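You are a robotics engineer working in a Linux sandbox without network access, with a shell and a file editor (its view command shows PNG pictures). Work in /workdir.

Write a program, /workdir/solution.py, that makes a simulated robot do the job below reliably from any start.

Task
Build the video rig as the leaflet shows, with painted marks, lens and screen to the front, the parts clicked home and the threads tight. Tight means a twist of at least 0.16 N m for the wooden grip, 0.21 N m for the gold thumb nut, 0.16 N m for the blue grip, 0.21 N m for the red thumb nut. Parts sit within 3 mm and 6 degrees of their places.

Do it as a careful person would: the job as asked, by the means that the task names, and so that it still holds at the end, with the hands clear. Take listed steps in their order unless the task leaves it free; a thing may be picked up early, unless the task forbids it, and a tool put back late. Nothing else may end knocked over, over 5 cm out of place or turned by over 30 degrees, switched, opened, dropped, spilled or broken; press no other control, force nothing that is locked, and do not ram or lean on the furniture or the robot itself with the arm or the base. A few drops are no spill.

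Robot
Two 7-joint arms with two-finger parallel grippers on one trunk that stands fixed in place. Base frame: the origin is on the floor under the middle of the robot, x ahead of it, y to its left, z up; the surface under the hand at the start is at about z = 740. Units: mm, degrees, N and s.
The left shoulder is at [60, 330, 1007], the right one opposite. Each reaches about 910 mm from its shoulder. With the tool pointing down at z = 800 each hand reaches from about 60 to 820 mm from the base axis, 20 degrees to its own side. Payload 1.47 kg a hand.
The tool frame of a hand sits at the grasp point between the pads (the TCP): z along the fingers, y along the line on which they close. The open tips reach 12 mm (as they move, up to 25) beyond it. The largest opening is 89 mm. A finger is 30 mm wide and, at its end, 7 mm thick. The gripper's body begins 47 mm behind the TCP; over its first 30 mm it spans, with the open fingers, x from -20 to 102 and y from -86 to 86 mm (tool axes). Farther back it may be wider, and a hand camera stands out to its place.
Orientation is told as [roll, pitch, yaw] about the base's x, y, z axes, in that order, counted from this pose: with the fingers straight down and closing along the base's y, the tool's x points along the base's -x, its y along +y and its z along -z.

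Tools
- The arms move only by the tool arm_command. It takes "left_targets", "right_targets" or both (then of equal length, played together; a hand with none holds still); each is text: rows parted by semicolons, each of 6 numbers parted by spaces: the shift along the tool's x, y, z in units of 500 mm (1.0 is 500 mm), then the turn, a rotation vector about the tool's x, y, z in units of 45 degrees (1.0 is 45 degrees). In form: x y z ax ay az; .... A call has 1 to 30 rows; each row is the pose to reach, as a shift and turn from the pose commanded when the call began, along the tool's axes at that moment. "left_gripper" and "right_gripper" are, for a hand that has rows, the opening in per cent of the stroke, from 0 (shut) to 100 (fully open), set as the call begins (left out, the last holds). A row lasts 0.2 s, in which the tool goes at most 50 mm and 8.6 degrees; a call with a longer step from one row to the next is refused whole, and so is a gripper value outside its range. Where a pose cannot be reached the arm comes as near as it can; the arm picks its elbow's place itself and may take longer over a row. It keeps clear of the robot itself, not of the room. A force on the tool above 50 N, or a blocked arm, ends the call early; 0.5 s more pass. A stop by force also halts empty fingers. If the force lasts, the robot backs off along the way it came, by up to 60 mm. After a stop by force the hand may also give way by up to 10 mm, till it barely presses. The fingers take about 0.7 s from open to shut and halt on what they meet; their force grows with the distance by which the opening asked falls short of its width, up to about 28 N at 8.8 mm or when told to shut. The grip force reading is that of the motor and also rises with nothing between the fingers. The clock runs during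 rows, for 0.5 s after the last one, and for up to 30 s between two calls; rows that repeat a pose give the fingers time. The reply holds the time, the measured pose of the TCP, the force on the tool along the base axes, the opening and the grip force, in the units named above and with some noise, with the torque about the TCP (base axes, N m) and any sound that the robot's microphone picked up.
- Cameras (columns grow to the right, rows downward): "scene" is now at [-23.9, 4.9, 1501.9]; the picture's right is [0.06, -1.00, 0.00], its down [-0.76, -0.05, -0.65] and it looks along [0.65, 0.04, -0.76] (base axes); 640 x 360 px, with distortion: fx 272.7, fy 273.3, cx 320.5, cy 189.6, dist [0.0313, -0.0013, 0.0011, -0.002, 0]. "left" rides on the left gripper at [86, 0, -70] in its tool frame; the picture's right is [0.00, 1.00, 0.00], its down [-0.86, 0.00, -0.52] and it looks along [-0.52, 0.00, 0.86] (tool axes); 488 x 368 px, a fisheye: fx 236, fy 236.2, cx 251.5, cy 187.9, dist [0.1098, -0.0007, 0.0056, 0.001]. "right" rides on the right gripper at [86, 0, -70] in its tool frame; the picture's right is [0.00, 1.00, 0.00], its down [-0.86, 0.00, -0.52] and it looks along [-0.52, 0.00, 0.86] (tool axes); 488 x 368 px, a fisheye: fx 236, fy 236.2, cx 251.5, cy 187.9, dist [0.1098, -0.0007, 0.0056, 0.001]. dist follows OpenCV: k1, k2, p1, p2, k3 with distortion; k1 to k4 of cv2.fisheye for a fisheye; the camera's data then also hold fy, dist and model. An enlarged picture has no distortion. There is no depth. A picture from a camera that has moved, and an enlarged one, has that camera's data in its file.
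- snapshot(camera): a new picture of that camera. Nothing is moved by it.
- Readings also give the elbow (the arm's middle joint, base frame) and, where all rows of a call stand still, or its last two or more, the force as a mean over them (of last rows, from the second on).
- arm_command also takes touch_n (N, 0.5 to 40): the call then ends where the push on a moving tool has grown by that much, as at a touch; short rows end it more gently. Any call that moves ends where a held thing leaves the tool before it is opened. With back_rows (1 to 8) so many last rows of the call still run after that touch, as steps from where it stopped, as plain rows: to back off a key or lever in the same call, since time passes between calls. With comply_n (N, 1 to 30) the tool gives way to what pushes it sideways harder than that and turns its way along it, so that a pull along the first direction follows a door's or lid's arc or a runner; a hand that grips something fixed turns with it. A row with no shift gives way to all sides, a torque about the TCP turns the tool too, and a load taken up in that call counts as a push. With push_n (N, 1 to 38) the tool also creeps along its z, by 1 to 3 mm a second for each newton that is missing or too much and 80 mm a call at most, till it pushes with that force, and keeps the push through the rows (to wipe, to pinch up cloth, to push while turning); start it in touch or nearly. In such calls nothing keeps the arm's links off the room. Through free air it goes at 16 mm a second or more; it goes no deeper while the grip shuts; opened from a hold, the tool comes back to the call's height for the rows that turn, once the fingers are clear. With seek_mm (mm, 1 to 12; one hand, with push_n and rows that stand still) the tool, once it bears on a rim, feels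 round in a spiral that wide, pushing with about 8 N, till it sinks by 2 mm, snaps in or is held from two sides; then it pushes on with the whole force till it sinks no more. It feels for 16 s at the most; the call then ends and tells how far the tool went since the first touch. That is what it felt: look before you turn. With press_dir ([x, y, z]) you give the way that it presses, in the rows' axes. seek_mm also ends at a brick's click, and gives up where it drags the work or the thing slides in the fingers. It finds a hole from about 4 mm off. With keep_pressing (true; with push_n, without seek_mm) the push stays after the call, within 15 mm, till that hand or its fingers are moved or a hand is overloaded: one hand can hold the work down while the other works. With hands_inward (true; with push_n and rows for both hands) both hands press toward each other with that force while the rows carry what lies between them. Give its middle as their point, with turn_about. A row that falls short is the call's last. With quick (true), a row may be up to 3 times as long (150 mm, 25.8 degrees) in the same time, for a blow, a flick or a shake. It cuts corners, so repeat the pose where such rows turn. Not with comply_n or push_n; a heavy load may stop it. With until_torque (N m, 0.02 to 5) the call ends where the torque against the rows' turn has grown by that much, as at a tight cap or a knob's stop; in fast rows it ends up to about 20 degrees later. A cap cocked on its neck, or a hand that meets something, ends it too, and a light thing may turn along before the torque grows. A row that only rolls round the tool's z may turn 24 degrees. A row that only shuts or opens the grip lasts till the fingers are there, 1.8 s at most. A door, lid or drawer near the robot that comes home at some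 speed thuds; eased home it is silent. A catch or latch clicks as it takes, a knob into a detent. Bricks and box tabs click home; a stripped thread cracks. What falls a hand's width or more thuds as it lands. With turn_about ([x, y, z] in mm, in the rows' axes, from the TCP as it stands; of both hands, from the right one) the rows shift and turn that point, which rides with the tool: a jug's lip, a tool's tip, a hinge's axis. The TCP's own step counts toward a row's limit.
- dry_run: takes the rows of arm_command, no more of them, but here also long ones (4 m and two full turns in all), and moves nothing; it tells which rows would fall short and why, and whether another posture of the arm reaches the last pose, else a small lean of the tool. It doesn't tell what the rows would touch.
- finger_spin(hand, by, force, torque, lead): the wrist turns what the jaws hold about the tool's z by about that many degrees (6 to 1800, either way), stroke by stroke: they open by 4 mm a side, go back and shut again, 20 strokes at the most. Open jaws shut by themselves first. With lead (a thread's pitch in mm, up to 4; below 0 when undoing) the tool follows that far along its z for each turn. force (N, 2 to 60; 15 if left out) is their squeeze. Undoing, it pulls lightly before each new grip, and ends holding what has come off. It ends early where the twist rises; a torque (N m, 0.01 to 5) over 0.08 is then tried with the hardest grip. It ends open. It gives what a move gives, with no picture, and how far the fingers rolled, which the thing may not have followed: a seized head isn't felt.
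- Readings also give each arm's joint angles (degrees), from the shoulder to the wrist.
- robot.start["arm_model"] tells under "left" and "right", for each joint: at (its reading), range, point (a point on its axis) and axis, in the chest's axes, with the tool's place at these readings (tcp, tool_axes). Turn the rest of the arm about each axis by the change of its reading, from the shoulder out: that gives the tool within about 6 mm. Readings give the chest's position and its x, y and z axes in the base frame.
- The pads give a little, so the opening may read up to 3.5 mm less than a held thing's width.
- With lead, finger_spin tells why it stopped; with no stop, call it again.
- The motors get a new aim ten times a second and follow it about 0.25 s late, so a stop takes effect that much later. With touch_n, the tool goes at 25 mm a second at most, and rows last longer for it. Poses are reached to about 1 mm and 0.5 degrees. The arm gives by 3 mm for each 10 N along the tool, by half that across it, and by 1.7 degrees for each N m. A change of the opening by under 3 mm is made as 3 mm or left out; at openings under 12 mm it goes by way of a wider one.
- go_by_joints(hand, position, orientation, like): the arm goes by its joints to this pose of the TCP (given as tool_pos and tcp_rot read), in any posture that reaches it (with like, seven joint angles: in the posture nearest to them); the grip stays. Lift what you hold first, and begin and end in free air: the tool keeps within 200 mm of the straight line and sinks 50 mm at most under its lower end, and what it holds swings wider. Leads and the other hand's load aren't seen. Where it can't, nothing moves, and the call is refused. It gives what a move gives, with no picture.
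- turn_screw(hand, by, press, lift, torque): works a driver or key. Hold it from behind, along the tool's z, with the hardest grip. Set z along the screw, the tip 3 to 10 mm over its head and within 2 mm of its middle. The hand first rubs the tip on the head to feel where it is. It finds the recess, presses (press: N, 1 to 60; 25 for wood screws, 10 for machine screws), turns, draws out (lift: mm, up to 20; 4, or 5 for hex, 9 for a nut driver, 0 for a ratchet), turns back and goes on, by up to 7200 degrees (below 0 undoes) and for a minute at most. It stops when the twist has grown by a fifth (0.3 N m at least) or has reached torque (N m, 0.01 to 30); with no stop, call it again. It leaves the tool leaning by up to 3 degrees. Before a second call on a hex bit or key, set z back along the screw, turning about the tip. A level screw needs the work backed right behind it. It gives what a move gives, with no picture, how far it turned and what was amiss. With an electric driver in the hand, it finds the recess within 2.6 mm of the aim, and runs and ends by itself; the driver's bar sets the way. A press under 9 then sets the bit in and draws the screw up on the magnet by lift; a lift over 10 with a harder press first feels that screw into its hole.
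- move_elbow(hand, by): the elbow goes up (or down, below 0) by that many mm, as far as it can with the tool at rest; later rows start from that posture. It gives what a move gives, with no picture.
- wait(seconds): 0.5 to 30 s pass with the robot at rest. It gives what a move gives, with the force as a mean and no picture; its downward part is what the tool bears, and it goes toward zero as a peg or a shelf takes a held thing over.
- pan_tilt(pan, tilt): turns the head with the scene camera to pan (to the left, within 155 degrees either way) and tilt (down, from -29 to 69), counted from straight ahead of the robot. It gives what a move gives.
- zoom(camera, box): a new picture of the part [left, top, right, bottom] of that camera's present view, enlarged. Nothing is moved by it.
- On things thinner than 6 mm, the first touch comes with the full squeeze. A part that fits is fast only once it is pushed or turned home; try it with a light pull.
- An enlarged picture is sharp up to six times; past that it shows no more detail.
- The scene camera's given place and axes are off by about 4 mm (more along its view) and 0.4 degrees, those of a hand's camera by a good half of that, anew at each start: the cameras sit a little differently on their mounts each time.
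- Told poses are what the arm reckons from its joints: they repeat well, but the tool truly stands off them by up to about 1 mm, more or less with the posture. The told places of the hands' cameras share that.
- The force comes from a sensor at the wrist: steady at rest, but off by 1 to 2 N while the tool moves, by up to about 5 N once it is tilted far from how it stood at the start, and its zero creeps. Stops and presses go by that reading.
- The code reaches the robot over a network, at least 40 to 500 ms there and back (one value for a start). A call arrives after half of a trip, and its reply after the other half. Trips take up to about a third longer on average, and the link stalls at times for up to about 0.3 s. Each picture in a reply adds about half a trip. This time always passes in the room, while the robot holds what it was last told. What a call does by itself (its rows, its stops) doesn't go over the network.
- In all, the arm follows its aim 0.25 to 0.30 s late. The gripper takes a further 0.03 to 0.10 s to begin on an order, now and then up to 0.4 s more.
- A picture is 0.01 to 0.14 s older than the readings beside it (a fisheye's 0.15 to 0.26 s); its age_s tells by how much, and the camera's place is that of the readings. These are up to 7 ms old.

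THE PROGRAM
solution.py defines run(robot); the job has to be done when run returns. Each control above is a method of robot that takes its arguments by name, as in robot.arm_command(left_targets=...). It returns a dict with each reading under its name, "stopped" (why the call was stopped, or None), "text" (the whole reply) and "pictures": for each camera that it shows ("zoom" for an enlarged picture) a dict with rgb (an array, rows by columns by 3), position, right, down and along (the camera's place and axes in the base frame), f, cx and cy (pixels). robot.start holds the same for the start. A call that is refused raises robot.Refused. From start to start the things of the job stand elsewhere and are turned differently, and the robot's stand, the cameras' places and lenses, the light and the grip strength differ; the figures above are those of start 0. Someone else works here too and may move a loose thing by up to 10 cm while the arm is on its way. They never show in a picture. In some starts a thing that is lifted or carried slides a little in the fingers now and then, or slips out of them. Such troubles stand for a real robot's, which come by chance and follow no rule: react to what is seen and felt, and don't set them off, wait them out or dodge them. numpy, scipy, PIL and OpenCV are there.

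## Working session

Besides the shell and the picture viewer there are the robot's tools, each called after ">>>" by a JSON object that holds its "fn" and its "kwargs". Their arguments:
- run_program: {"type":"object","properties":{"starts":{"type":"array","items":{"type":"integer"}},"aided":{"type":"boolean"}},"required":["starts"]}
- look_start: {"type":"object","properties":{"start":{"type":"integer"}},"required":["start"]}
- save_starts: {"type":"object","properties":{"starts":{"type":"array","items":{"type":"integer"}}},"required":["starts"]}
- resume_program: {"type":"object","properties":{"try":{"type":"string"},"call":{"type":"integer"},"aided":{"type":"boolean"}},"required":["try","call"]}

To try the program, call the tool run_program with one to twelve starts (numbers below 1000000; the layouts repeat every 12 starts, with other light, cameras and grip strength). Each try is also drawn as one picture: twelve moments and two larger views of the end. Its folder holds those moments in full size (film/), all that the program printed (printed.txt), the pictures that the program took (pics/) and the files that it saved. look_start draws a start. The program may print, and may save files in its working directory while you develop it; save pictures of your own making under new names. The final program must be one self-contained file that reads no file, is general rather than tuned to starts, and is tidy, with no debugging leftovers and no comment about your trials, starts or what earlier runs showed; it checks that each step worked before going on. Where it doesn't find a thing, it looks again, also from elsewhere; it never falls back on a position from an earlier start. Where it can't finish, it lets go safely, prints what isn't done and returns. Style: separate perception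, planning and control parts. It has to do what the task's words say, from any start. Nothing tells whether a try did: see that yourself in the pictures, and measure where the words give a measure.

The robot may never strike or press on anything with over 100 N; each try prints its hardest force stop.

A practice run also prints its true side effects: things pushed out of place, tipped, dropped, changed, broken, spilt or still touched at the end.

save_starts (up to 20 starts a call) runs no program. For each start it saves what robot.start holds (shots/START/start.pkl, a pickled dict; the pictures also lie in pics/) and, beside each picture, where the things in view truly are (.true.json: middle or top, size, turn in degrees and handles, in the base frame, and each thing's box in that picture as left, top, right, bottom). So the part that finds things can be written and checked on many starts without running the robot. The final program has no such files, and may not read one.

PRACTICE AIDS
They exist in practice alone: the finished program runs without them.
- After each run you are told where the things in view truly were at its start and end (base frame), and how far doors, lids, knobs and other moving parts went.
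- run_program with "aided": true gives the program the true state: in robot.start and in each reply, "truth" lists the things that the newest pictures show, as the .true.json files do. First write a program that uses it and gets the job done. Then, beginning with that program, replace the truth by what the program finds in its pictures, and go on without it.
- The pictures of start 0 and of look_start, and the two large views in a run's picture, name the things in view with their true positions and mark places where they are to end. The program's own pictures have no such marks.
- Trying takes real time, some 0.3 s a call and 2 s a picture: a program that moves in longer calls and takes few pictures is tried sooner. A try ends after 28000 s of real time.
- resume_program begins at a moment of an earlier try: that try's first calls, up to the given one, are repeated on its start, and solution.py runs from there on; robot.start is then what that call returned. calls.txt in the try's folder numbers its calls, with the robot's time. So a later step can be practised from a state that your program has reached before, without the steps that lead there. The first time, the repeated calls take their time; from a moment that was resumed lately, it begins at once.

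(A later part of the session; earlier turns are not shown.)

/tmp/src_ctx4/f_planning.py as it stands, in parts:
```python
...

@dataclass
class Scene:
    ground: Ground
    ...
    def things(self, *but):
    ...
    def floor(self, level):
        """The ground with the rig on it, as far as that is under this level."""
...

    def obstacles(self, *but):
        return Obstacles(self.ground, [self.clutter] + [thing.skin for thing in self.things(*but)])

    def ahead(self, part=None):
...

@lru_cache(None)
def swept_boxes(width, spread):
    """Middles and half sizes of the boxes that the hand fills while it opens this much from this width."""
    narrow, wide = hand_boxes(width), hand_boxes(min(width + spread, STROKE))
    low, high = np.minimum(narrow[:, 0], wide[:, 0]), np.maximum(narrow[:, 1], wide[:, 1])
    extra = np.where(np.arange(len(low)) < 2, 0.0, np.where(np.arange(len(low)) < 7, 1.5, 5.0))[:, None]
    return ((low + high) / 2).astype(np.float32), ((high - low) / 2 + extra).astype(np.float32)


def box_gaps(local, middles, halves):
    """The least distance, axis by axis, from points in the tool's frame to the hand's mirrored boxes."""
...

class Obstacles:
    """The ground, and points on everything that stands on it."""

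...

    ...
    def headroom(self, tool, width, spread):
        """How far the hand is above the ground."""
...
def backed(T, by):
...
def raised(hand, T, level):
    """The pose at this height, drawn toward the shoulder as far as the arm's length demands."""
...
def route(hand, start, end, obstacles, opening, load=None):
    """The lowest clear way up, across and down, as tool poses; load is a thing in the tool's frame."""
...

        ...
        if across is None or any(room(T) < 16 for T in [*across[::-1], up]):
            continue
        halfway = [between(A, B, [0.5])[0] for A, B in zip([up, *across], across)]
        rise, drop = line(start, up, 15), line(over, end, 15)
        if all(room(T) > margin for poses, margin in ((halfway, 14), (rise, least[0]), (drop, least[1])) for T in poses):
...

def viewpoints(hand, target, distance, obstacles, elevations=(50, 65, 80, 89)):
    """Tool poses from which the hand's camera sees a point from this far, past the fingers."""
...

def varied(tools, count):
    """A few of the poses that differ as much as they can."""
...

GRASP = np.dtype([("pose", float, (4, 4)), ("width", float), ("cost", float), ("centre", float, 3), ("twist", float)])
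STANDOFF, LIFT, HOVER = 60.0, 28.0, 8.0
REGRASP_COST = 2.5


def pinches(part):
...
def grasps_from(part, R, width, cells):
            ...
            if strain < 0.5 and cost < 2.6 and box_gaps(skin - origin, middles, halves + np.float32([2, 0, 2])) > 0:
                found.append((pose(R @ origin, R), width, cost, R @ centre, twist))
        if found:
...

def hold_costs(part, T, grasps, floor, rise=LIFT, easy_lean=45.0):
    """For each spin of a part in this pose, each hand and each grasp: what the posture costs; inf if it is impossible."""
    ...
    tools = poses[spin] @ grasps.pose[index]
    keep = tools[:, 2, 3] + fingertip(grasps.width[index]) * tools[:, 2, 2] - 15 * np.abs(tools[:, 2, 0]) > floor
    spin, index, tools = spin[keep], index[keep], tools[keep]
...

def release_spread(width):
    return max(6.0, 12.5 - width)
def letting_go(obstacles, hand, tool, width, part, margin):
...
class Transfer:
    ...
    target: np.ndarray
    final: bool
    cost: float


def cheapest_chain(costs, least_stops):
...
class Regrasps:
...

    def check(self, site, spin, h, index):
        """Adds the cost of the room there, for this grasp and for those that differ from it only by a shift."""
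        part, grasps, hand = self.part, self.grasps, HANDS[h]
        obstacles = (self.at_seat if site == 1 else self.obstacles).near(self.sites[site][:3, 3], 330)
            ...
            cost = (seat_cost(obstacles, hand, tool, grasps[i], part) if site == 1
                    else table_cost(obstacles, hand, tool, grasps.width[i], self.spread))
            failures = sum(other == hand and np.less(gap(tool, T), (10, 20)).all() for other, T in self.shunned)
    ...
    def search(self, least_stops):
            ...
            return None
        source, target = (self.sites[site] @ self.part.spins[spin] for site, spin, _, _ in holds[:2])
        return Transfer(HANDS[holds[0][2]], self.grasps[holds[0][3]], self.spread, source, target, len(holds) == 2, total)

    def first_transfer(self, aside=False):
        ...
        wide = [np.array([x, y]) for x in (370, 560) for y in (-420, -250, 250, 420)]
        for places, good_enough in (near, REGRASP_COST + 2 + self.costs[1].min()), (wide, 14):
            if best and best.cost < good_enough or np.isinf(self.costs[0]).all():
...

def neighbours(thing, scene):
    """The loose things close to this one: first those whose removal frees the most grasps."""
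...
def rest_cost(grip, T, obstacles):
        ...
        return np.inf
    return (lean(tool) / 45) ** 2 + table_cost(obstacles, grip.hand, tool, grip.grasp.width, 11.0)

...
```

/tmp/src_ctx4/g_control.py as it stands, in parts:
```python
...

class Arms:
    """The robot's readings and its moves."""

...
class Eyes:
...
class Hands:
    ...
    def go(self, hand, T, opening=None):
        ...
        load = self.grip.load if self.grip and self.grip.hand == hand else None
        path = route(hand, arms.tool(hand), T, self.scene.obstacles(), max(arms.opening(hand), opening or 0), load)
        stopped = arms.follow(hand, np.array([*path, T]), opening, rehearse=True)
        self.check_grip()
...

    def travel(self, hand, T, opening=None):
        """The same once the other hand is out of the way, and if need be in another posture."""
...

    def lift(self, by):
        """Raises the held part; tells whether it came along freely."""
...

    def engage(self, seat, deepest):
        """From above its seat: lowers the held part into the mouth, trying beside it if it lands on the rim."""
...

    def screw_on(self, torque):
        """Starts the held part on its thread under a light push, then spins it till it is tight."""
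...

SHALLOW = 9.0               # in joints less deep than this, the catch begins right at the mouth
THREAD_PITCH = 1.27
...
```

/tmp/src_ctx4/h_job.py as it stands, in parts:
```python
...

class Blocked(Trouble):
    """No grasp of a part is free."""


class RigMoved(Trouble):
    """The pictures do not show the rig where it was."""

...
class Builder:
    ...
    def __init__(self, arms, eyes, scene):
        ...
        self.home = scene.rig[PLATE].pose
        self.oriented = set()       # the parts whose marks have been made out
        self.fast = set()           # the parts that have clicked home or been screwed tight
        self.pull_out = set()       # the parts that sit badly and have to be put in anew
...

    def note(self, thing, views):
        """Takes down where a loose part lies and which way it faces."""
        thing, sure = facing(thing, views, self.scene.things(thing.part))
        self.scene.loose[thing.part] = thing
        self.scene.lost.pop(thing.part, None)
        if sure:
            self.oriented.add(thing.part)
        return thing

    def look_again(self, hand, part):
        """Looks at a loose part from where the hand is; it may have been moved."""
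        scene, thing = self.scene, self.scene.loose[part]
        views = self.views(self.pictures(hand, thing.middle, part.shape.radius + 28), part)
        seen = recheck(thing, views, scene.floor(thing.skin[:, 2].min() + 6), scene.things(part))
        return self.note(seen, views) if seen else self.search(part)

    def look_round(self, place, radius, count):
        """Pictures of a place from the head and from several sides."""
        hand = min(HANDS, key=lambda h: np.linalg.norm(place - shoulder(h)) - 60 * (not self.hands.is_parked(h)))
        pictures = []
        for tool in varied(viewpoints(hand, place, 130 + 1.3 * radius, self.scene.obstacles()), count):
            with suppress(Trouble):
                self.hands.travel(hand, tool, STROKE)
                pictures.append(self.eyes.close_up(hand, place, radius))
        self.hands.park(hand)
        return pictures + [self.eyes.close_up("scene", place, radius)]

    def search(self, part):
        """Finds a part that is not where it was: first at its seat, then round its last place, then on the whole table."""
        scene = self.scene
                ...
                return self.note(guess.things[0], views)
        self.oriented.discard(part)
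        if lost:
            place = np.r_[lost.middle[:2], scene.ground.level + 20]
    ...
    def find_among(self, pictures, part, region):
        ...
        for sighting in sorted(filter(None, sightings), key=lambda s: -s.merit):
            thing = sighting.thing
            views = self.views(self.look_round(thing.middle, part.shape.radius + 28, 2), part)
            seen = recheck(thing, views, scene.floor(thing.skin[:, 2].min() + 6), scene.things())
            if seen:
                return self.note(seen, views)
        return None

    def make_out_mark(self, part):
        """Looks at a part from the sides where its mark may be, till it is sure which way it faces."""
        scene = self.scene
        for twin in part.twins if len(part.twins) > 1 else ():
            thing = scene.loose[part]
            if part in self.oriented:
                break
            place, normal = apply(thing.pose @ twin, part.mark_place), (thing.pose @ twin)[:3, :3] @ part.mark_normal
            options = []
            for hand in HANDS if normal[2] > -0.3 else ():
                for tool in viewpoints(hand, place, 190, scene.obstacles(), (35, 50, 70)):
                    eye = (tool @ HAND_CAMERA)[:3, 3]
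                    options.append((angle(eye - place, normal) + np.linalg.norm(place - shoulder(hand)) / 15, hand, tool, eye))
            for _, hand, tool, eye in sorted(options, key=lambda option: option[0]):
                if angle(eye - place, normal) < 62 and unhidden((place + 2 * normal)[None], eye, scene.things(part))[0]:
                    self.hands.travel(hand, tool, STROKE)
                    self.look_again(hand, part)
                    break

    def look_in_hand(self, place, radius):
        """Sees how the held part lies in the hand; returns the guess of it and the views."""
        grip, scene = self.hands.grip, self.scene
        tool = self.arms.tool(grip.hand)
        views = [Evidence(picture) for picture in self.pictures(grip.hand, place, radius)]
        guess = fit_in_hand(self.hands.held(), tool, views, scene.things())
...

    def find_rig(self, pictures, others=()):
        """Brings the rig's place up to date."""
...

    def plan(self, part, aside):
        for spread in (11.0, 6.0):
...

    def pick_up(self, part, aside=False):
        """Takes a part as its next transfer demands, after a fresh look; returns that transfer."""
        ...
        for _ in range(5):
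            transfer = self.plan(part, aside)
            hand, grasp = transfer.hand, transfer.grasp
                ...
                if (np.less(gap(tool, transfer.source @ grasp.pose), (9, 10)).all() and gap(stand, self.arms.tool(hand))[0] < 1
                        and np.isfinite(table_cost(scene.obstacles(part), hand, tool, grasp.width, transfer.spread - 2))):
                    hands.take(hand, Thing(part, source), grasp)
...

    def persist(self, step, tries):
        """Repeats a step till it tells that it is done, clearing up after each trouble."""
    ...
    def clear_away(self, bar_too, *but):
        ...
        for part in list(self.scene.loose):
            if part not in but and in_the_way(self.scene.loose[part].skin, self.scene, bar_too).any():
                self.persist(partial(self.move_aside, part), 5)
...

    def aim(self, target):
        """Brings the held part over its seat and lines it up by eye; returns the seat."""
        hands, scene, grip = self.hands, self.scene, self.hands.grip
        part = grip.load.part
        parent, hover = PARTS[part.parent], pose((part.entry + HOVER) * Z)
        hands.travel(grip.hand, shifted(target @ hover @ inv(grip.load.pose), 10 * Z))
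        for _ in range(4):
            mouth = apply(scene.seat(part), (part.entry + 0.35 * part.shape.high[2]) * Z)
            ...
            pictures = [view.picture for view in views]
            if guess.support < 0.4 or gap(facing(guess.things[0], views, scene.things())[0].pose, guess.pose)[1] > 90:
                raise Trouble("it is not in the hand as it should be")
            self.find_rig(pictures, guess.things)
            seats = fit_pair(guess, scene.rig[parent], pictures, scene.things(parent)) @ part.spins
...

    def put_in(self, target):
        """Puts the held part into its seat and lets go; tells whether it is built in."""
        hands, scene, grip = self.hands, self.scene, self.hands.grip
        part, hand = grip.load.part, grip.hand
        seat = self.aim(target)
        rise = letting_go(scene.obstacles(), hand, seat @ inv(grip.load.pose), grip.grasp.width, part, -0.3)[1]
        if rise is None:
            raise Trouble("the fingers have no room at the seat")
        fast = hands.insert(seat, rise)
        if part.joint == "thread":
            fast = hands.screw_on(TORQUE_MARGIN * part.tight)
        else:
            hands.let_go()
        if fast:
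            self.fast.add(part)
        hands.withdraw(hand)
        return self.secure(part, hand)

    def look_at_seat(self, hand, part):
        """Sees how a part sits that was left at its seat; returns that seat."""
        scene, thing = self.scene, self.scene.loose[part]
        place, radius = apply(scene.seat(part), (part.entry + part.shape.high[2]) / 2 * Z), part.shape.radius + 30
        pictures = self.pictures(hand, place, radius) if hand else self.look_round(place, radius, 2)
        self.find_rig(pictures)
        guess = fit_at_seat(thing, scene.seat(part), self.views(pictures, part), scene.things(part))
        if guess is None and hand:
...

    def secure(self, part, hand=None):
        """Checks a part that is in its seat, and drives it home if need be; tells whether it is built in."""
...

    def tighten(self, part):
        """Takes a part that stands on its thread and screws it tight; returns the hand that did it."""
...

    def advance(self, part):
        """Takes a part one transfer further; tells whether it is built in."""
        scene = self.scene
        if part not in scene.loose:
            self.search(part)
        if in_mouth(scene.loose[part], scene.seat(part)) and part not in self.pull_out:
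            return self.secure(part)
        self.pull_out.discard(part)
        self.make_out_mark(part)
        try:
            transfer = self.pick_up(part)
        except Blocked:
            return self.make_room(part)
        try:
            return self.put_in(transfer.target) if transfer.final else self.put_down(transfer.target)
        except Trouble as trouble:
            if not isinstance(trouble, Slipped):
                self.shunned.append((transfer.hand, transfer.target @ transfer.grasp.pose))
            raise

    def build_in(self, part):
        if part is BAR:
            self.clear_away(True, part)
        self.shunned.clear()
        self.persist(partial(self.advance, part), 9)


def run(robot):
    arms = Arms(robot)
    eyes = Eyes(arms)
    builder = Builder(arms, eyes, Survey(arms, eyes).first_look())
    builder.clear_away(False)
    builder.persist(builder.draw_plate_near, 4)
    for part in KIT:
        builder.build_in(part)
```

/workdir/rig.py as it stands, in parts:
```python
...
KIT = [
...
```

```bash
cd /workdir && cat > e4.py <<'E'
from edit1 import *
F='src/f_planning.py'
sub(F,'''    def obstacles(self, *but):
        return Obstacles(self.ground, [self.clutter] + [thing.skin for thing in self.things(*but)])
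''','''    def obstacles(self, *but, extra=()):
        return Obstacles(self.ground, [self.clutter, *(thing.skin for thing in self.things(*but)), *extra])
''')
sub(F,'''class Obstacles:
''','''@lru_cache(None)
def hand_points(opening):
    """Points all through the hand, in the tool's frame."""
    points = np.vstack([list(itertools.product(*(np.linspace(a, b, int((b - a) / 12) + 2) for a, b in box.T)))
                        for box in hand_boxes(opening)])
    return np.vstack([points, points * [1, -1, 1]]).astype(np.float32)


class Obstacles:
''')
sub(F,'''GRASP = np.dtype([("pose", float, (4, 4)), ("width", float), ("cost", float), ("centre", float, 3), ("twist", float)])
STANDOFF, LIFT, HOVER = 60.0, 28.0, 8.0
REGRASP_COST = 2.5
''','''GRASP = np.dtype([("pose", float, (4, 4)), ("width", float), ("cost", float), ("centre", float, 3), ("skim", bool)])
STANDOFF, LIFT, HOVER = 60.0, 28.0, 8.0
REGRASP_COST, HANDOVER_COST = 2.5, 6.0
THIN = 6.0
''')
sub(F,"found.append((pose(R @ origin, R), width, cost, R @ centre, twist))","found.append((pose(R @ origin, R), width, cost, R @ centre, False))")
cut(F,"@lru_cache(None)\ndef grasps_of","def hold_costs",'''def skimming_grasps(part):
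    """Grasps by the edges of a thin part that lies flat, with the fingertips on the ground."""
    size, mass = part.shape.high - part.shape.low, part.bulk[0]
    places = [(Y, z * Z) for z in np.linspace(-3, 0.45 * size[2], 4)] + [(Z, part.shape.middle)]
    for ahead, (closing, centre) in itertools.product((X, -X), places) if size[0] < THIN else ():
        width = round(size @ closing, 1)
        if width < 78:
            origin = centre + (size[0] / 2 - 0.3 - fingertip(width)) * ahead
            yield pose(origin, np.c_[np.cross(closing, ahead), closing, ahead]), width, 3 + np.linalg.norm(centre - mass) / 10, centre, True


@lru_cache(None)
def grasps_of(part):
    """Records of: the tool's pose in the part's frame, the width, a cost, the contact's middle, and if it skims the ground."""
    found = list(skimming_grasps(part))
    for (closing, width, cells), turn in itertools.product(pinches(part), range(0, 360, 15)):
        ahead = rot(turn * closing) @ np.roll(closing, 1)
        found += grasps_from(part, np.c_[np.cross(closing, ahead), closing, ahead], width, cells)
    found += [(T @ pose(R=rot(180 * Z)), *rest) for T, *rest in found]
    return np.array(found, GRASP).view(np.recarray)


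def posture_costs(hand, tools, easy_lean=45.0):
    slack, roll, _ = posture(hand, tools)
    return np.where(reaches(hand, tools), (lean(tools) / easy_lean) ** 2.5 + 4 / np.maximum(slack, 4) + 0.4 * (roll / 150) ** 4, np.inf)


''')
cut(F,"    keep = tools[:, 2, 3] + fingertip(grasps","def release_spread",'''    tips = tools[:, 2, 3] + fingertip(grasps.width[index]) * tools[:, 2, 2] - 15 * np.abs(tools[:, 2, 0])
    keep = tips > floor - 2 * grasps.skim[index]
    spin, index, tools = spin[keep], index[keep], tools[keep]
    for h, hand in enumerate(HANDS):
        cost = grasps.cost[index] / 2 + posture_costs(hand, tools, easy_lean)
        costs[spin, h, index] = np.where(reaches(hand, shifted(tools, rise * Z), 4), cost, np.inf)
    return costs


def table_cost(obstacles, hand, tool, grasp, spread):
    """What the lack of room costs at a pose for picking up or putting down."""
    if obstacles.headroom(tool, grasp.width, spread) < (-2 if grasp.skim else 1.2) or not reaches(hand, backed(tool, STANDOFF), 2, 158):
        return np.inf
    room = min(obstacles.room(hand, T, grasp.width, spread) for T in (tool, backed(tool, 25)))
    return 2 / room if room > 1 else np.inf


''')
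sub(F,'''    final: bool
    cost: float
''','''    final: bool
    cost: float
    onward: "Transfer" = None   # set if the other hand takes the part over in the air
''')
sub(F,'''    def check(self, site, spin, h, index):
        """Adds the cost of the room there, for this grasp and for those that differ from it only by a shift."""
''','''    def check(self, site, spin, h, index):
        """Adds the cost of the room there, for this grasp and for those that differ from it only by a shift."""
''')
sub(F,"else table_cost(obstacles, hand, tool, grasps.width[i], self.spread))","else table_cost(obstacles, hand, tool, grasps[i], self.spread))")
sub(F,'''        source, target = (self.sites[site] @ self.part.spins[spin] for site, spin, _, _ in holds[:2])
        return Transfer(HANDS[holds[0][2]], self.grasps[holds[0][3]], self.spread, source, target, len(holds) == 2, total)
''','''        return self.transfer(*holds[:2], total)

    def transfer(self, first, second, cost):
        source, target = (self.sites[site] @ self.part.spins[spin] for site, spin, _, _ in (first, second))
        return Transfer(HANDS[first[2]], self.grasps[first[3]], self.spread, source, target, second[0] == 1, cost)
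''')
sub(F,'''def neighbours(thing, scene):''','''def hands_apart(first, first_width, second, second_width):
    """How far two hands in these poses stay from each other while they open a little."""
    return min(box_gaps(apply(inv(A) @ B, hand_points(round(other + 6))), *swept_boxes(own, 11.0))
               for A, own, B, other in ((first, first_width, second, second_width), (second, second_width, first, first_width)))


def meeting(hand, given, taken):
    """The cost, and the pose in the air, at which a part held in one grasp is best taken in another by the other hand."""
    down, side = unit(given[:3, 2] + taken[:3, 2]), unit(given[:3, 2] - taken[:3, 2])
    level = Rotation.align_vectors([-Z, -SIDE[hand] * Y], [down, side])[0].as_matrix()
    yaw, pitch, roll = np.array(list(itertools.product(range(-45, 46, 15), (-20, 0), (-12, 0, 12))), float).T
    R = rot(np.outer(yaw, Z)) @ rot(np.outer(pitch, Y)) @ rot(np.outer(roll, X)) @ level
    poses = pose([420, 0, 930] - R @ taken[:3, 3], R)
    costs = (yaw / 45) ** 2
    for either, tools in (hand, poses @ given), (OTHER[hand], poses @ taken):
        costs = np.where(reaches(either, backed(tools, STANDOFF)), costs + posture_costs(either, tools, 60.0), np.inf)
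    return costs.min(), poses[costs.argmin()]


class Handovers(Regrasps):
    """The same for a way whose last leg begins in the air, where one hand takes the part from the other."""

    def __init__(self, thing, scene, shunned=(), spread=11.0):
        super().__init__(thing, scene, shunned, spread)
        for flat in np.argsort(self.costs[1], axis=None)[:400]:
            hold = np.unravel_index(flat, self.costs[1].shape)
            if np.isfinite(self.costs[1][hold]) and (1, *hold) not in self.checked:
                super().check(1, *hold)
        takers = sorted((float(self.costs[1][hold[1:]]), *hold[1:]) for hold in self.checked)
        self.takers = [[taker for taker in takers if taker[2] != h and taker[0] < np.inf][:40] for h in range(2)]
        self.costs[1], self.checked, self.meetings = np.full((1, 2, len(self.grasps)), np.inf, np.float32), set(), {}
        for h, own in enumerate(self.takers):
            for cost, _, _, index in own[::-1]:
                self.costs[1][0, h, self.crosses(self.grasps.pose, index)] = HANDOVER_COST + cost

    def crosses(self, poses, index):
        return np.abs(angle(poses[..., :3, 2], self.grasps.pose[index, :3, 2]) - 92) < 20

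    def check(self, site, spin, h, index):
        if site != 1:
            return super().check(site, spin, h, index)
        grasp, self.costs[1][0, h, index] = self.grasps[index], np.inf
        self.checked.add((1, 0, h, index))
        for cost, seat_spin, _, other in self.takers[h]:
            taken = self.grasps[other]
            if self.crosses(grasp.pose, other) and hands_apart(grasp.pose, grasp.width, taken.pose, taken.width) > 4:
                extra, T = meeting(HANDS[h], grasp.pose, taken.pose)
                if extra < np.inf:
                    self.costs[1][0, h, index] = HANDOVER_COST + cost + extra
                    self.meetings[h, index] = Transfer(HANDS[1 - h], taken, 11.0, T, self.sites[1] @ self.part.spins[seat_spin], True, cost)
                    break

    def transfer(self, first, second, cost):
        transfer = super().transfer(first, second, cost)
        if transfer.final:
            transfer.final, transfer.onward = False, self.meetings[first[2:]]
            transfer.target = transfer.onward.source
        return transfer


def plan_transfer(thing, scene, shunned, aside):
    """The next transfer of a loose part: by way of the table if that will do, else by way of the other hand."""
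    for kind, spread in itertools.product((Regrasps, Handovers), (11.0, 6.0)):
        transfer = kind(thing, scene, shunned, spread).first_transfer(aside)
        if transfer:
            return transfer
    raise Blocked("no grasp is free")


def neighbours(thing, scene):''')
sub(F,"table_cost(obstacles, grip.hand, tool, grip.grasp.width, 11.0)","table_cost(obstacles, grip.hand, tool, grip.grasp, 11.0)")
sub(F,'''@dataclass
class Scene:''','''class Blocked(Trouble):
    """No grasp of a part is free."""


@dataclass
class Scene:''')
sub(F,"        for places, good_enough in (near, REGRASP_COST + 2 + self.costs[1].min()), (wide, 14):","        for places, good_enough in (near, REGRASP_COST + 2 + self.costs[1].min()), (wide, 14 + self.costs[1].min()):")

G='src/g_control.py'
sub(G,'''class Arms:
''','''class Caught(Trouble):
    """A part does not come along when it is lifted."""


class Arms:
''')
sub(G,'''            else:
                continue
            found +=''','''            elif gap(tool, self.tool(camera))[0] > 250:
                continue
            found +=''')
sub(G,'''        path = route(hand, arms.tool(hand), T, self.scene.obstacles(), max(arms.opening(hand), opening or 0), load)
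''','''        other = [apply(arms.tool(OTHER[hand]), hand_points(round(arms.opening(OTHER[hand]))))]
        obstacles = self.scene.obstacles(extra=other + ([self.held().skin] if self.grip and not load else []))
        path = route(hand, arms.tool(hand), T, obstacles, max(arms.opening(hand), opening or 0), load)
''')
cut(G,"    def travel(self","    def lift(",'''    def reach(self, hand, T, opening=None):
        """The same, if need be in another posture."""
        try:
            self.go(hand, T, opening)
        except OutOfReach:
            self.unwind(hand)
            self.go(hand, T, opening)

    def travel(self, hand, T, opening=None):
        """The same once the other hand is out of the way."""
        self.park(OTHER[hand])
        self.reach(hand, T, opening)

    def withdraw(self, hand, by=45.0):
        """Draws the hand back along its fingers."""
        self.arms.move(hand, raised(hand, backed(self.arms.tool(hand), by), 0), 15)

    def reach_in(self, hand, tool, grasp):
        """From in front of a part: brings the open fingers round it."""
        arms = self.arms
        arms.move(hand, backed(tool, STANDOFF - 22))
        arms.move(hand, backed(tool, 6 if grasp.skim else 1), 5, touch_n=4)
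        if grasp.skim and gap(arms.tool(hand), tool)[0] < 8:
            advance = fingertip(grasp.width) - fingertip(arms.opening(hand))
            arms.move(hand, backed(tool, -advance - 4), 1, touch_n=2)
            if advance > 1:
                arms.move(hand, backed(arms.tool(hand), advance - 0.4))
        if gap(arms.tool(hand), tool)[0] > 4.5:
            raise Trouble("the fingers met something on their way in")
        if gap(arms.tool(hand), tool)[0] > 0.9 and not grasp.skim:
            arms.move(hand, tool)

    def pinch(self, hand, thing, grasp):
        """From in front of a thing: reaches in and shuts the fingers on it; returns the grip."""
        arms = self.arms
        self.reach_in(hand, thing.pose @ grasp.pose, grasp)
        arms.stay(hand, 1, grasp.width - 10)
        if not -4.5 < arms.opening(hand) - grasp.width < 2.5 or arms.opening(hand) < 0.3 * grasp.width:
            arms.stay(hand, 1, arms.opening(hand) + 14)
            raise Trouble("the fingers did not find it as thick as it is")
        local = inv(arms.tool(hand)) @ thing.pose
        squared = turned(local, aligning(local[:3, :3] @ grasp.pose[:3, 1], Y), apply(local, grasp.centre))
        return Grip(hand, Thing(thing.part, shifted(squared, -apply(squared, grasp.centre)[1] * Y)), grasp)

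    def grasp(self, hand, thing, grasp):
        self.grip = self.pinch(hand, thing, grasp)
        del self.scene.loose[thing.part]

    def take(self, hand, thing, grasp):
        self.grasp(hand, thing, grasp)
        if not self.lift(LIFT):
            self.arms.move(hand, thing.pose @ grasp.pose, 4, touch_n=6)
            self.let_go()
            raise Caught("it is caught on something")

    def take_over(self, hand, grasp):
        """From in front of the held part: takes it from the other hand, which then leaves."""
        giver, self.grip = self.grip, self.pinch(hand, self.held(), grasp)
        self.arms.stay(giver.hand, 1, giver.grasp.width + 11)
        self.withdraw(giver.hand, STANDOFF)
        self.park(giver.hand)

''')
cut(G,"    def engage(","    def screw_on(",'''    def engage(self, seat, deepest, offsets):
        """From above its seat: lowers the held part into the mouth, trying beside it if it lands on the rim; tells if it is in."""
        arms, hand, part = self.arms, self.grip.hand, self.grip.load.part
        tool, clicks = seat @ inv(self.grip.load.pose), arms.clicks
        inside = part.entry - (2 if part.entry - part.travel < SHALLOW else 4)
        for offset in offsets:
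            aim = shifted(tool, seat[:3, :2] @ offset)
            arms.move(hand, shifted(aim, (part.entry + 4) * Z), 8)
            arms.move(hand, shifted(aim, max(part.entry - 7, deepest) * Z), 1.5, touch_n=3)
            arms.press(hand, (4, 9, 15) if part.entry < SHALLOW else (4,), tool[2, 3] + inside - 1)
            self.check_grip()
            if arms.clicks > clicks or self.height(seat) < inside or not self.lift(4):
                return True
        self.lift(HOVER - 4)
        return False

    def lower(self, seat, deepest):
        """Slides the held part down its seat to this height; where it binds, it is pushed and gives way to the sides."""
        arms, hand, part = self.arms, self.grip.hand, self.grip.load.part
        for _ in range(4):
            if self.height(seat) > deepest + 1.5:
                arms.ease_off(hand)
                if arms.move(hand, shifted(arms.tool(hand), (deepest - self.height(seat)) * Z), 3, touch_n=4):
                    arms.push(hand, 5)
                    if self.height(seat) < deepest + (CATCH if part.joint == "click" else 7):
                        break

    def insert(self, seat, rise, offsets):
        """Puts the held part in, down to this height over its seat or till it clicks; tells whether it went in."""
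        arms, hand, part = self.arms, self.grip.hand, self.grip.load.part
        deepest, clicks = max(rise, part.travel), arms.clicks
        if not self.engage(seat, deepest, offsets):
            return False
        if part.entry >= SHALLOW and arms.clicks == clicks:
            self.lower(seat, deepest)
        if rise == 0 and arms.clicks == clicks:
            centred = part.joint == "click" and np.linalg.norm(self.grip.grasp.centre[:2] - part.press[:2]) < 12
            forces = [force for force in ((5, 10, 15, 20, 25) if centred else (4,)) if force > arms.pressing]
            arms.press(hand, forces, arms.tool(hand)[2, 3] - self.height(seat) - 2.5)
        arms.ease_off(hand)
        self.check_grip()
        if part.joint == "slide" and self.height(seat) > rise + 0.4 * part.entry:
            raise Trouble("it jams on its way in")
        return True

    def press_home(self, hand, tool, forces):
        """From above: presses with shut fingertips, harder and harder; returns how far above this pose they stopped."""
        arms = self.arms
        arms.move(hand, shifted(tool, -2 * Z), 1.5, touch_n=3)
        arms.press(hand, forces, tool[2, 3] - 5)
        arms.ease_off(hand)
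        height = arms.tool(hand)[2, 3] - tool[2, 3]
        arms.move(hand, raised(hand, shifted(arms.tool(hand), 45 * Z), 0), 12)
        return height

''')
cut(G,"SHALLOW = 9.0",None,'''def ring(radius, count):
    turns = np.arange(count) * 2 * np.pi / count
    return list(radius * np.c_[np.cos(turns), np.sin(turns)])


SHALLOW = 9.0               # in joints less deep than this, the catch begins right at the mouth
CATCH = 22.0                # in deeper ones it may begin this far above the seat
THREAD_PITCH = 1.27
SEARCHES = [np.zeros(2)] + ring(1.0, 4), [np.zeros(2)] + ring(1.9, 6)
''')

H='src/h_job.py'
cut(H,"class Blocked(","class RigMoved","")
sub(H,'''        self.oriented = set()       # the parts whose marks have been made out
''','''        self.marks = {}             # how sure it is, for each part, which way its mark faces
''')
cut(H,"    def note(self","    def look_round(",'''    def note(self, thing, views):
        """Takes down where a loose part lies and which way it faces."""
        scene, part = self.scene, thing.part
        if part in scene.loose:
            poses = thing.pose @ part.twins
            turns = gap(poses[:, None] @ part.spins, scene.loose[part].pose)[1].min(1)
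            thing.pose = poses[turns.argmin()]
            if turns.min() > 40:
                self.marks.pop(part, None)
        T, certainty = facing(thing, views, scene.things(part))
        if certainty >= self.marks.get(part, MARK_UNKNOWN):
            thing.pose, self.marks[part] = T, certainty
        scene.loose[part] = thing
        scene.lost.pop(part, None)
        return thing

    def make_sure(self, thing, pictures):
        """Checks a loose part's pose with fresh pictures and takes it down; None if it is not there."""
        scene, part = self.scene, thing.part
        fresh, earlier = self.views(pictures, part), self.views(thing.pictures, part)
        seen = recheck(thing, fresh, earlier, scene.floor(thing.skin[:, 2].min() + 6), scene.things(part))
        return seen and self.note(seen, [view for view in fresh + earlier if view.picture in seen.pictures])

    def look_again(self, hand, part):
        """Looks at a loose part from where the hand is; it may have been moved."""
        thing = self.scene.loose[part]
        return self.make_sure(thing, self.pictures(hand, thing.middle, part.shape.radius + 28)) or self.search(part)

''')
sub(H,"        self.oriented.discard(part)\n","        self.marks.pop(part, None)\n")
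sub(H,'''            thing = sighting.thing
            views = self.views(self.look_round(thing.middle, part.shape.radius + 28, 2), part)
            seen = recheck(thing, views, scene.floor(thing.skin[:, 2].min() + 6), scene.things())
            if seen:
                return self.note(seen, views)
''','''            thing = sighting.thing
            thing.pictures = tuple(view.picture for view in showing(thing, views))
            seen = self.make_sure(thing, self.look_round(thing.middle, part.shape.radius + 28, 2))
            if seen:
                return seen
''')
cut(H,"    def make_out_mark(","    def find_rig(",'''    def make_out_mark(self, part):
        """Looks at a part from the sides where its mark may be; tells whether it is then known which way it faces."""
        scene, thing = self.scene, self.scene.loose[part]
        if len(part.twins) == 1:
            return True
        for T in (thing.pose @ np.array(part.twins)[:, None] @ part.spins).reshape(-1, 4, 4):
            if self.marks.get(part) != MARK_SEEN and gap(pose(thing.middle), pose(scene.loose[part].middle))[0] < 10:
                view = plan_view(apply(T, part.mark_place), T[:3, :3] @ part.mark_normal, scene, part)
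                if view:
                    self.hands.travel(*view, STROKE)
                    self.look_again(view[0], part)
        return self.marks.get(part, MARK_UNKNOWN) > MARK_UNKNOWN

    def look_in_hand(self, place, radius, *cameras):
        """Sees how the held part lies in the hand; returns the guess of it and the views."""
        grip, scene = self.hands.grip, self.scene
        tool = self.arms.tool(grip.hand)
        views = [Evidence(self.eyes.close_up(camera, place, radius)) for camera in (grip.hand, "scene", *cameras)]
        guess = fit_in_hand(self.hands.held(), tool, views, scene.things())
        if guess.support > 0.4:
            grip.load.pose = inv(tool) @ guess.pose
        return guess, views

''')
sub(F,"def varied(tools, count):",'''def plan_view(place, normal, scene, part):
    """A hand, and a pose from which its camera sees a place on a face of a part; None if there is none."""
    options = []
    for hand in HANDS if normal[2] > -0.3 else ():
        for tool in viewpoints(hand, place, 190, scene.obstacles(), (35, 50, 70)):
            eye = (tool @ HAND_CAMERA)[:3, 3]
            options.append((angle(eye - place, normal) + np.linalg.norm(place - shoulder(hand)) / 15, hand, tool, eye))
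    for _, hand, tool, eye in sorted(options, key=lambda option: option[0]):
        if angle(eye - place, normal) < 62 and unhidden((place + 2 * normal)[None], eye, scene.things(part))[0]:
            return hand, tool
    return None


def varied(tools, count):''')
cut(H,"    def plan(self, part, aside):","    def pick_up(","")
sub(H,"transfer = self.plan(part, aside)","transfer = plan_transfer(scene.loose[part], scene, self.shunned, aside)")
sub(H,"tool, grasp.width, transfer.spread - 2))","tool, grasp, transfer.spread - 2))")
sub(H,'''    def persist(self''','''    def hand_over(self, transfer):
        """Passes the held part to the other hand, which is to make this transfer."""
        hands, giver, grasp = self.hands, self.hands.grip, transfer.grasp
        radius = giver.load.part.shape.radius + 25
        hands.travel(giver.hand, transfer.source @ inv(giver.load.pose))
        self.look_in_hand(hands.held().middle, radius)
        hands.reach(transfer.hand, backed(hands.held().pose @ grasp.pose, STANDOFF), grasp.width + transfer.spread)
        guess, _ = self.look_in_hand(hands.held().middle, radius, transfer.hand)
        if guess.support < 0.4 or hands_apart(np.eye(4), giver.grasp.width, giver.load.pose @ grasp.pose, grasp.width) < 0:
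            raise Trouble("the other hand cannot take it as it lies")
        hands.take_over(transfer.hand, grasp)

    def persist(self''')
sub(H,'''            with suppress(Trouble):
                if hands.grip:
                    self.get_rid()
''','''            with suppress(Trouble):
                if hands.grip:
                    idle = OTHER[hands.grip.hand]
                    if not hands.is_parked(idle):
                        hands.withdraw(idle, STANDOFF)
                    self.get_rid()
''')
sub(H,'''            if part not in but and in_the_way''','''            if part not in {*but, *self.fast} and in_the_way''')
cut(H,"            if guess.support < 0.4 or gap(facing(","            self.find_rig(pictures, guess.things)",'''            T, certainty = facing(guess.things[0], views, scene.things())
            if part.turns == 1 and certainty >= self.marks.get(part, MARK_UNKNOWN) - 1 and certainty and gap(T, guess.pose)[1] > 90:
                self.marks.pop(part, None)
                raise Trouble("its mark does not face the front")
            if guess.support < 0.4:
                raise Trouble("it is not in the hand as it should be")
''')
cut(H,"    def put_in(self","    def look_at_seat(",'''    def put_in(self, target):
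        """Puts the held part into its seat and lets go; tells whether it is built in."""
        hands, scene, grip = self.hands, self.scene, self.hands.grip
        part, hand, clicks = grip.load.part, grip.hand, self.arms.clicks
        hands.travel(hand, shifted(target, (part.entry + HOVER + 10) * Z) @ inv(grip.load.pose))
        for offsets in SEARCHES:
            seat = self.aim()
            rise = letting_go(scene.obstacles(), hand, seat @ inv(grip.load.pose), grip.grasp.width, part, -0.3)[1]
            if rise is None:
                raise Trouble("the fingers have no room at the seat")
            if hands.insert(seat, rise, offsets):
                break
        else:
            raise Trouble("it does not go in")
        if part.joint == "thread":
            fast = hands.screw_on(TORQUE_MARGIN * part.tight)
        else:
            fast = self.arms.clicks > clicks
            hands.let_go()
        if fast:
            self.fast.add(part)
        hands.withdraw(hand)
        return self.secure(part, hand)

''')
sub(H,'''    def aim(self, target):
        """Brings the held part over its seat and lines it up by eye; returns the seat."""
''','''    def aim(self):
        """From above its seat: lines the held part up by eye; returns the seat."""
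''')
sub(H,"        hands.travel(grip.hand, shifted(target @ hover @ inv(grip.load.pose), 10 * Z))\n","")
cut(H,"    def secure(self","    def tighten(",'''    def sits_well(self, part, seat):
        return np.less(misfit(self.scene.loose[part], seat), (3, 3, 5.5) if part in self.fast else (2.5, 2.2, 4.5)).all()

    def secure(self, part, hand=None):
        """Checks a part that is in its seat, and drives it home if need be; tells whether it is built in."""
        scene, felt_home = self.scene, False
        for attempt in range(3):
            seat = self.look_at_seat(hand, part)
            if hand and not self.sits_well(part, seat) and (part in self.fast or not in_mouth(scene.loose[part], seat)):
                seat = self.look_at_seat(None, part)
            well, inside = self.sits_well(part, seat), in_mouth(scene.loose[part], seat)
            if (well or inside and felt_home) and (part in self.fast or part.joint == "slide"):
                scene.rig[part] = Thing(part, scene.seat(part))
                del scene.loose[part]
                return True
            if attempt == 2 or not inside:
                break
            if part.joint == "thread":
                hand = self.tighten(part)
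            else:
                hand, height = self.press(part, seat, hand)
                felt_home = abs(height) < 2
        self.fast.discard(part)
        self.pull_out.add(part)
        return False

    def press(self, part, seat, hand):
        """Presses a part home with shut fingertips; returns the hand that did it, and how far above its seat it felt the part."""
        scene, thing, clicks = self.scene, self.scene.loose[part], self.arms.clicks
        hand, tool = plan_press(Thing(part, seat), scene.obstacles(part), [hand, OTHER[hand]] if hand else list(HANDS))
        self.hands.travel(hand, shifted(tool, (max(misfit(thing, seat)[1], 0) + 9) * Z), 0)
        height = self.hands.press_home(hand, tool, (7, 15, 23, 30, 36) if part.joint == "click" else (7,))
        if self.arms.clicks > clicks:
            self.fast.add(part)
        return hand, height

''')
cut(H,"    def advance(self",None,'''    def advance(self, part):
        """Takes a part one transfer further; tells whether it is built in."""
        scene = self.scene
        if part not in scene.loose:
            self.search(part)
        seated = in_mouth(scene.loose[part], scene.seat(part))
        if seated and part not in self.pull_out:
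            return self.secure(part)
        self.pull_out.discard(part)
        try:
            transfer = self.pick_up(part, aside=seated or not self.make_out_mark(part))
        except Blocked:
            return self.make_room(part)
        except Caught:
            if seated and part.joint == "click":
                self.fast.add(part)
            raise
        try:
            if transfer.onward:
                self.hand_over(transfer.onward)
                transfer = transfer.onward
            return self.put_in(transfer.target) if transfer.final else self.put_down(transfer.target)
        except Trouble as trouble:
            if not isinstance(trouble, Slipped):
                self.shunned.append((transfer.hand, transfer.target @ transfer.grasp.pose))
            raise

    def build_in(self, part):
        if part is BAR:
            self.clear_away(True, part)
        self.shunned.clear()
        self.persist(partial(self.advance, part), 12)

    def audit(self):
        """Looks the rig over from three sides; parts that are no longer in it are taken for lost."""
        scene = self.scene
        pictures = self.look_round(apply(scene.rig[PLATE].pose, (20, 0, 110)), 210, 2)
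        self.find_rig(pictures)
        views = [Evidence(picture) for picture in pictures]
        for part in KIT[::-1]:
            alike, area = colour_areas(scene.rig[part], views, scene.things(part))
            if alike < 0.25 * area - 20 and all(PARTS[other.parent] is not part for other in KIT if other in scene.rig):
                scene.lost[part] = scene.rig.pop(part)
                self.fast.discard(part)

    def build(self):
        """Builds in, in the leaflet's order, whatever is not in the rig."""
        self.clear_away(False)
        self.persist(self.draw_plate_near, 4)
        for _ in range(2):
            for part in KIT:
                if part not in self.scene.rig:
                    self.build_in(part)
            with suppress(Trouble):
                self.audit()
            if len(self.scene.rig) > len(KIT):
                break

    def finish(self):
        """Empties the hands, slides the rig back and takes the hands away; tells whether the rig is back."""
        with suppress(Trouble):
            self.recover(None)
            if self.hands.grip:
                self.hands.let_go()
        try:
            self.persist(self.push_plate_back, 3)
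            return True
        except Trouble:
            return False
        finally:
            for hand in HANDS:
                with suppress(Trouble):
                    self.hands.park(hand)


def survey(arms, eyes):
    for _ in range(2):
        with suppress(Trouble):
            return Survey(arms, eyes).first_look()
    return None


def run(robot):
    arms = Arms(robot)
    eyes = Eyes(arms)
    scene = survey(arms, eyes)
    if scene is None:
        print("Nothing is built: the base plate was not found.")
        return
    builder = Builder(arms, eyes, scene)
    try:
        builder.build()
    except Trouble as trouble:
        print(f"Gave up: {trouble}.")
    if not builder.finish():
        print("Not done: the base plate is not back in its place.")
    missing = [part.name for part in KIT if part not in scene.rig]
    print(f"Not done: {', '.join(missing)}." if missing else "The rig is built.")
''')
E
python3 e4.py && python3 build.py && cat p2.py | head -30
```

```text
3045 lines
from dd import *
def scene_of(s):
    K=found(s);G,C=pickle.load(open(f'v/ground{s}.pkl','rb'));B=K[0].pose
    return Scene(G,{PLATE:K[0]},{t.part:t for t in K[2:]},[K[1]],C,shifted(B,[592-B[0,3],0,0]))
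def desc(tr,part):
    a,b=tr.source@tr.grasp.pose,tr.target@tr.grasp.pose
    return '%s%s%.0f %.0f/%.0f'%(tr.hand[0],'xyz'[np.abs(tr.grasp.pose[:3,1]).argmax()],tr.grasp.width,lean(a),lean(b))
def go(sc,part,stop=None):
    o=[];t=time.time()
    for k in range(4):
        tr=Regrasps(sc.loose[part],sc).first_transfer(stop)
        if tr is None:o.append('NONE');break
        o.append(desc(tr,part)+(' (%.1f)'%tr.cost if k==0 else ''))
        g=tr.grasp
        try:route(tr.hand,shifted(tr.source@g.pose,LIFT*Z),shifted(tr.target@g.pose,(part.entry+HOVER if tr.final else 15)*Z),sc.obstacles(part),g.width,Thing(part,inv(g.pose)))
        except Trouble:o.append('NOROUTE')
        try:route(tr.hand,upright_tool((300,620*SIDE[tr.hand],1060),180+50*SIDE[tr.hand]),backed(tr.source@g.pose,STANDOFF),sc.obstacles(),min(89,g.width+11))
        except Trouble:o.append('NOAPPROACH')
        if tr.final:break
        sc.loose[part]=Thing(part,tr.target)
        if stop:break
    return '%s:%s%s'%(part.name.replace(' ','')[:6],'>'.join(o),' %.0fs'%(time.time()-t) if time.time()-t>4 else '')
if __name__=='__main__':
  for s in map(int,sys.argv[1:]):
    sc=scene_of(s);o=[];t0=time.time()
    def clear(bar):
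        for p,t in list(sc.loose.items()):
            if in_the_way(t.skin,sc,bar).any() and not(bar and p.name=='top bar'):o.append('*'+go(sc,p,[d for d,l in p.faces if l>10]))
    clear(False);sc.move_rig(sc.site@inv(sc.rig[PLATE].pose))
    for p in KIT:
```

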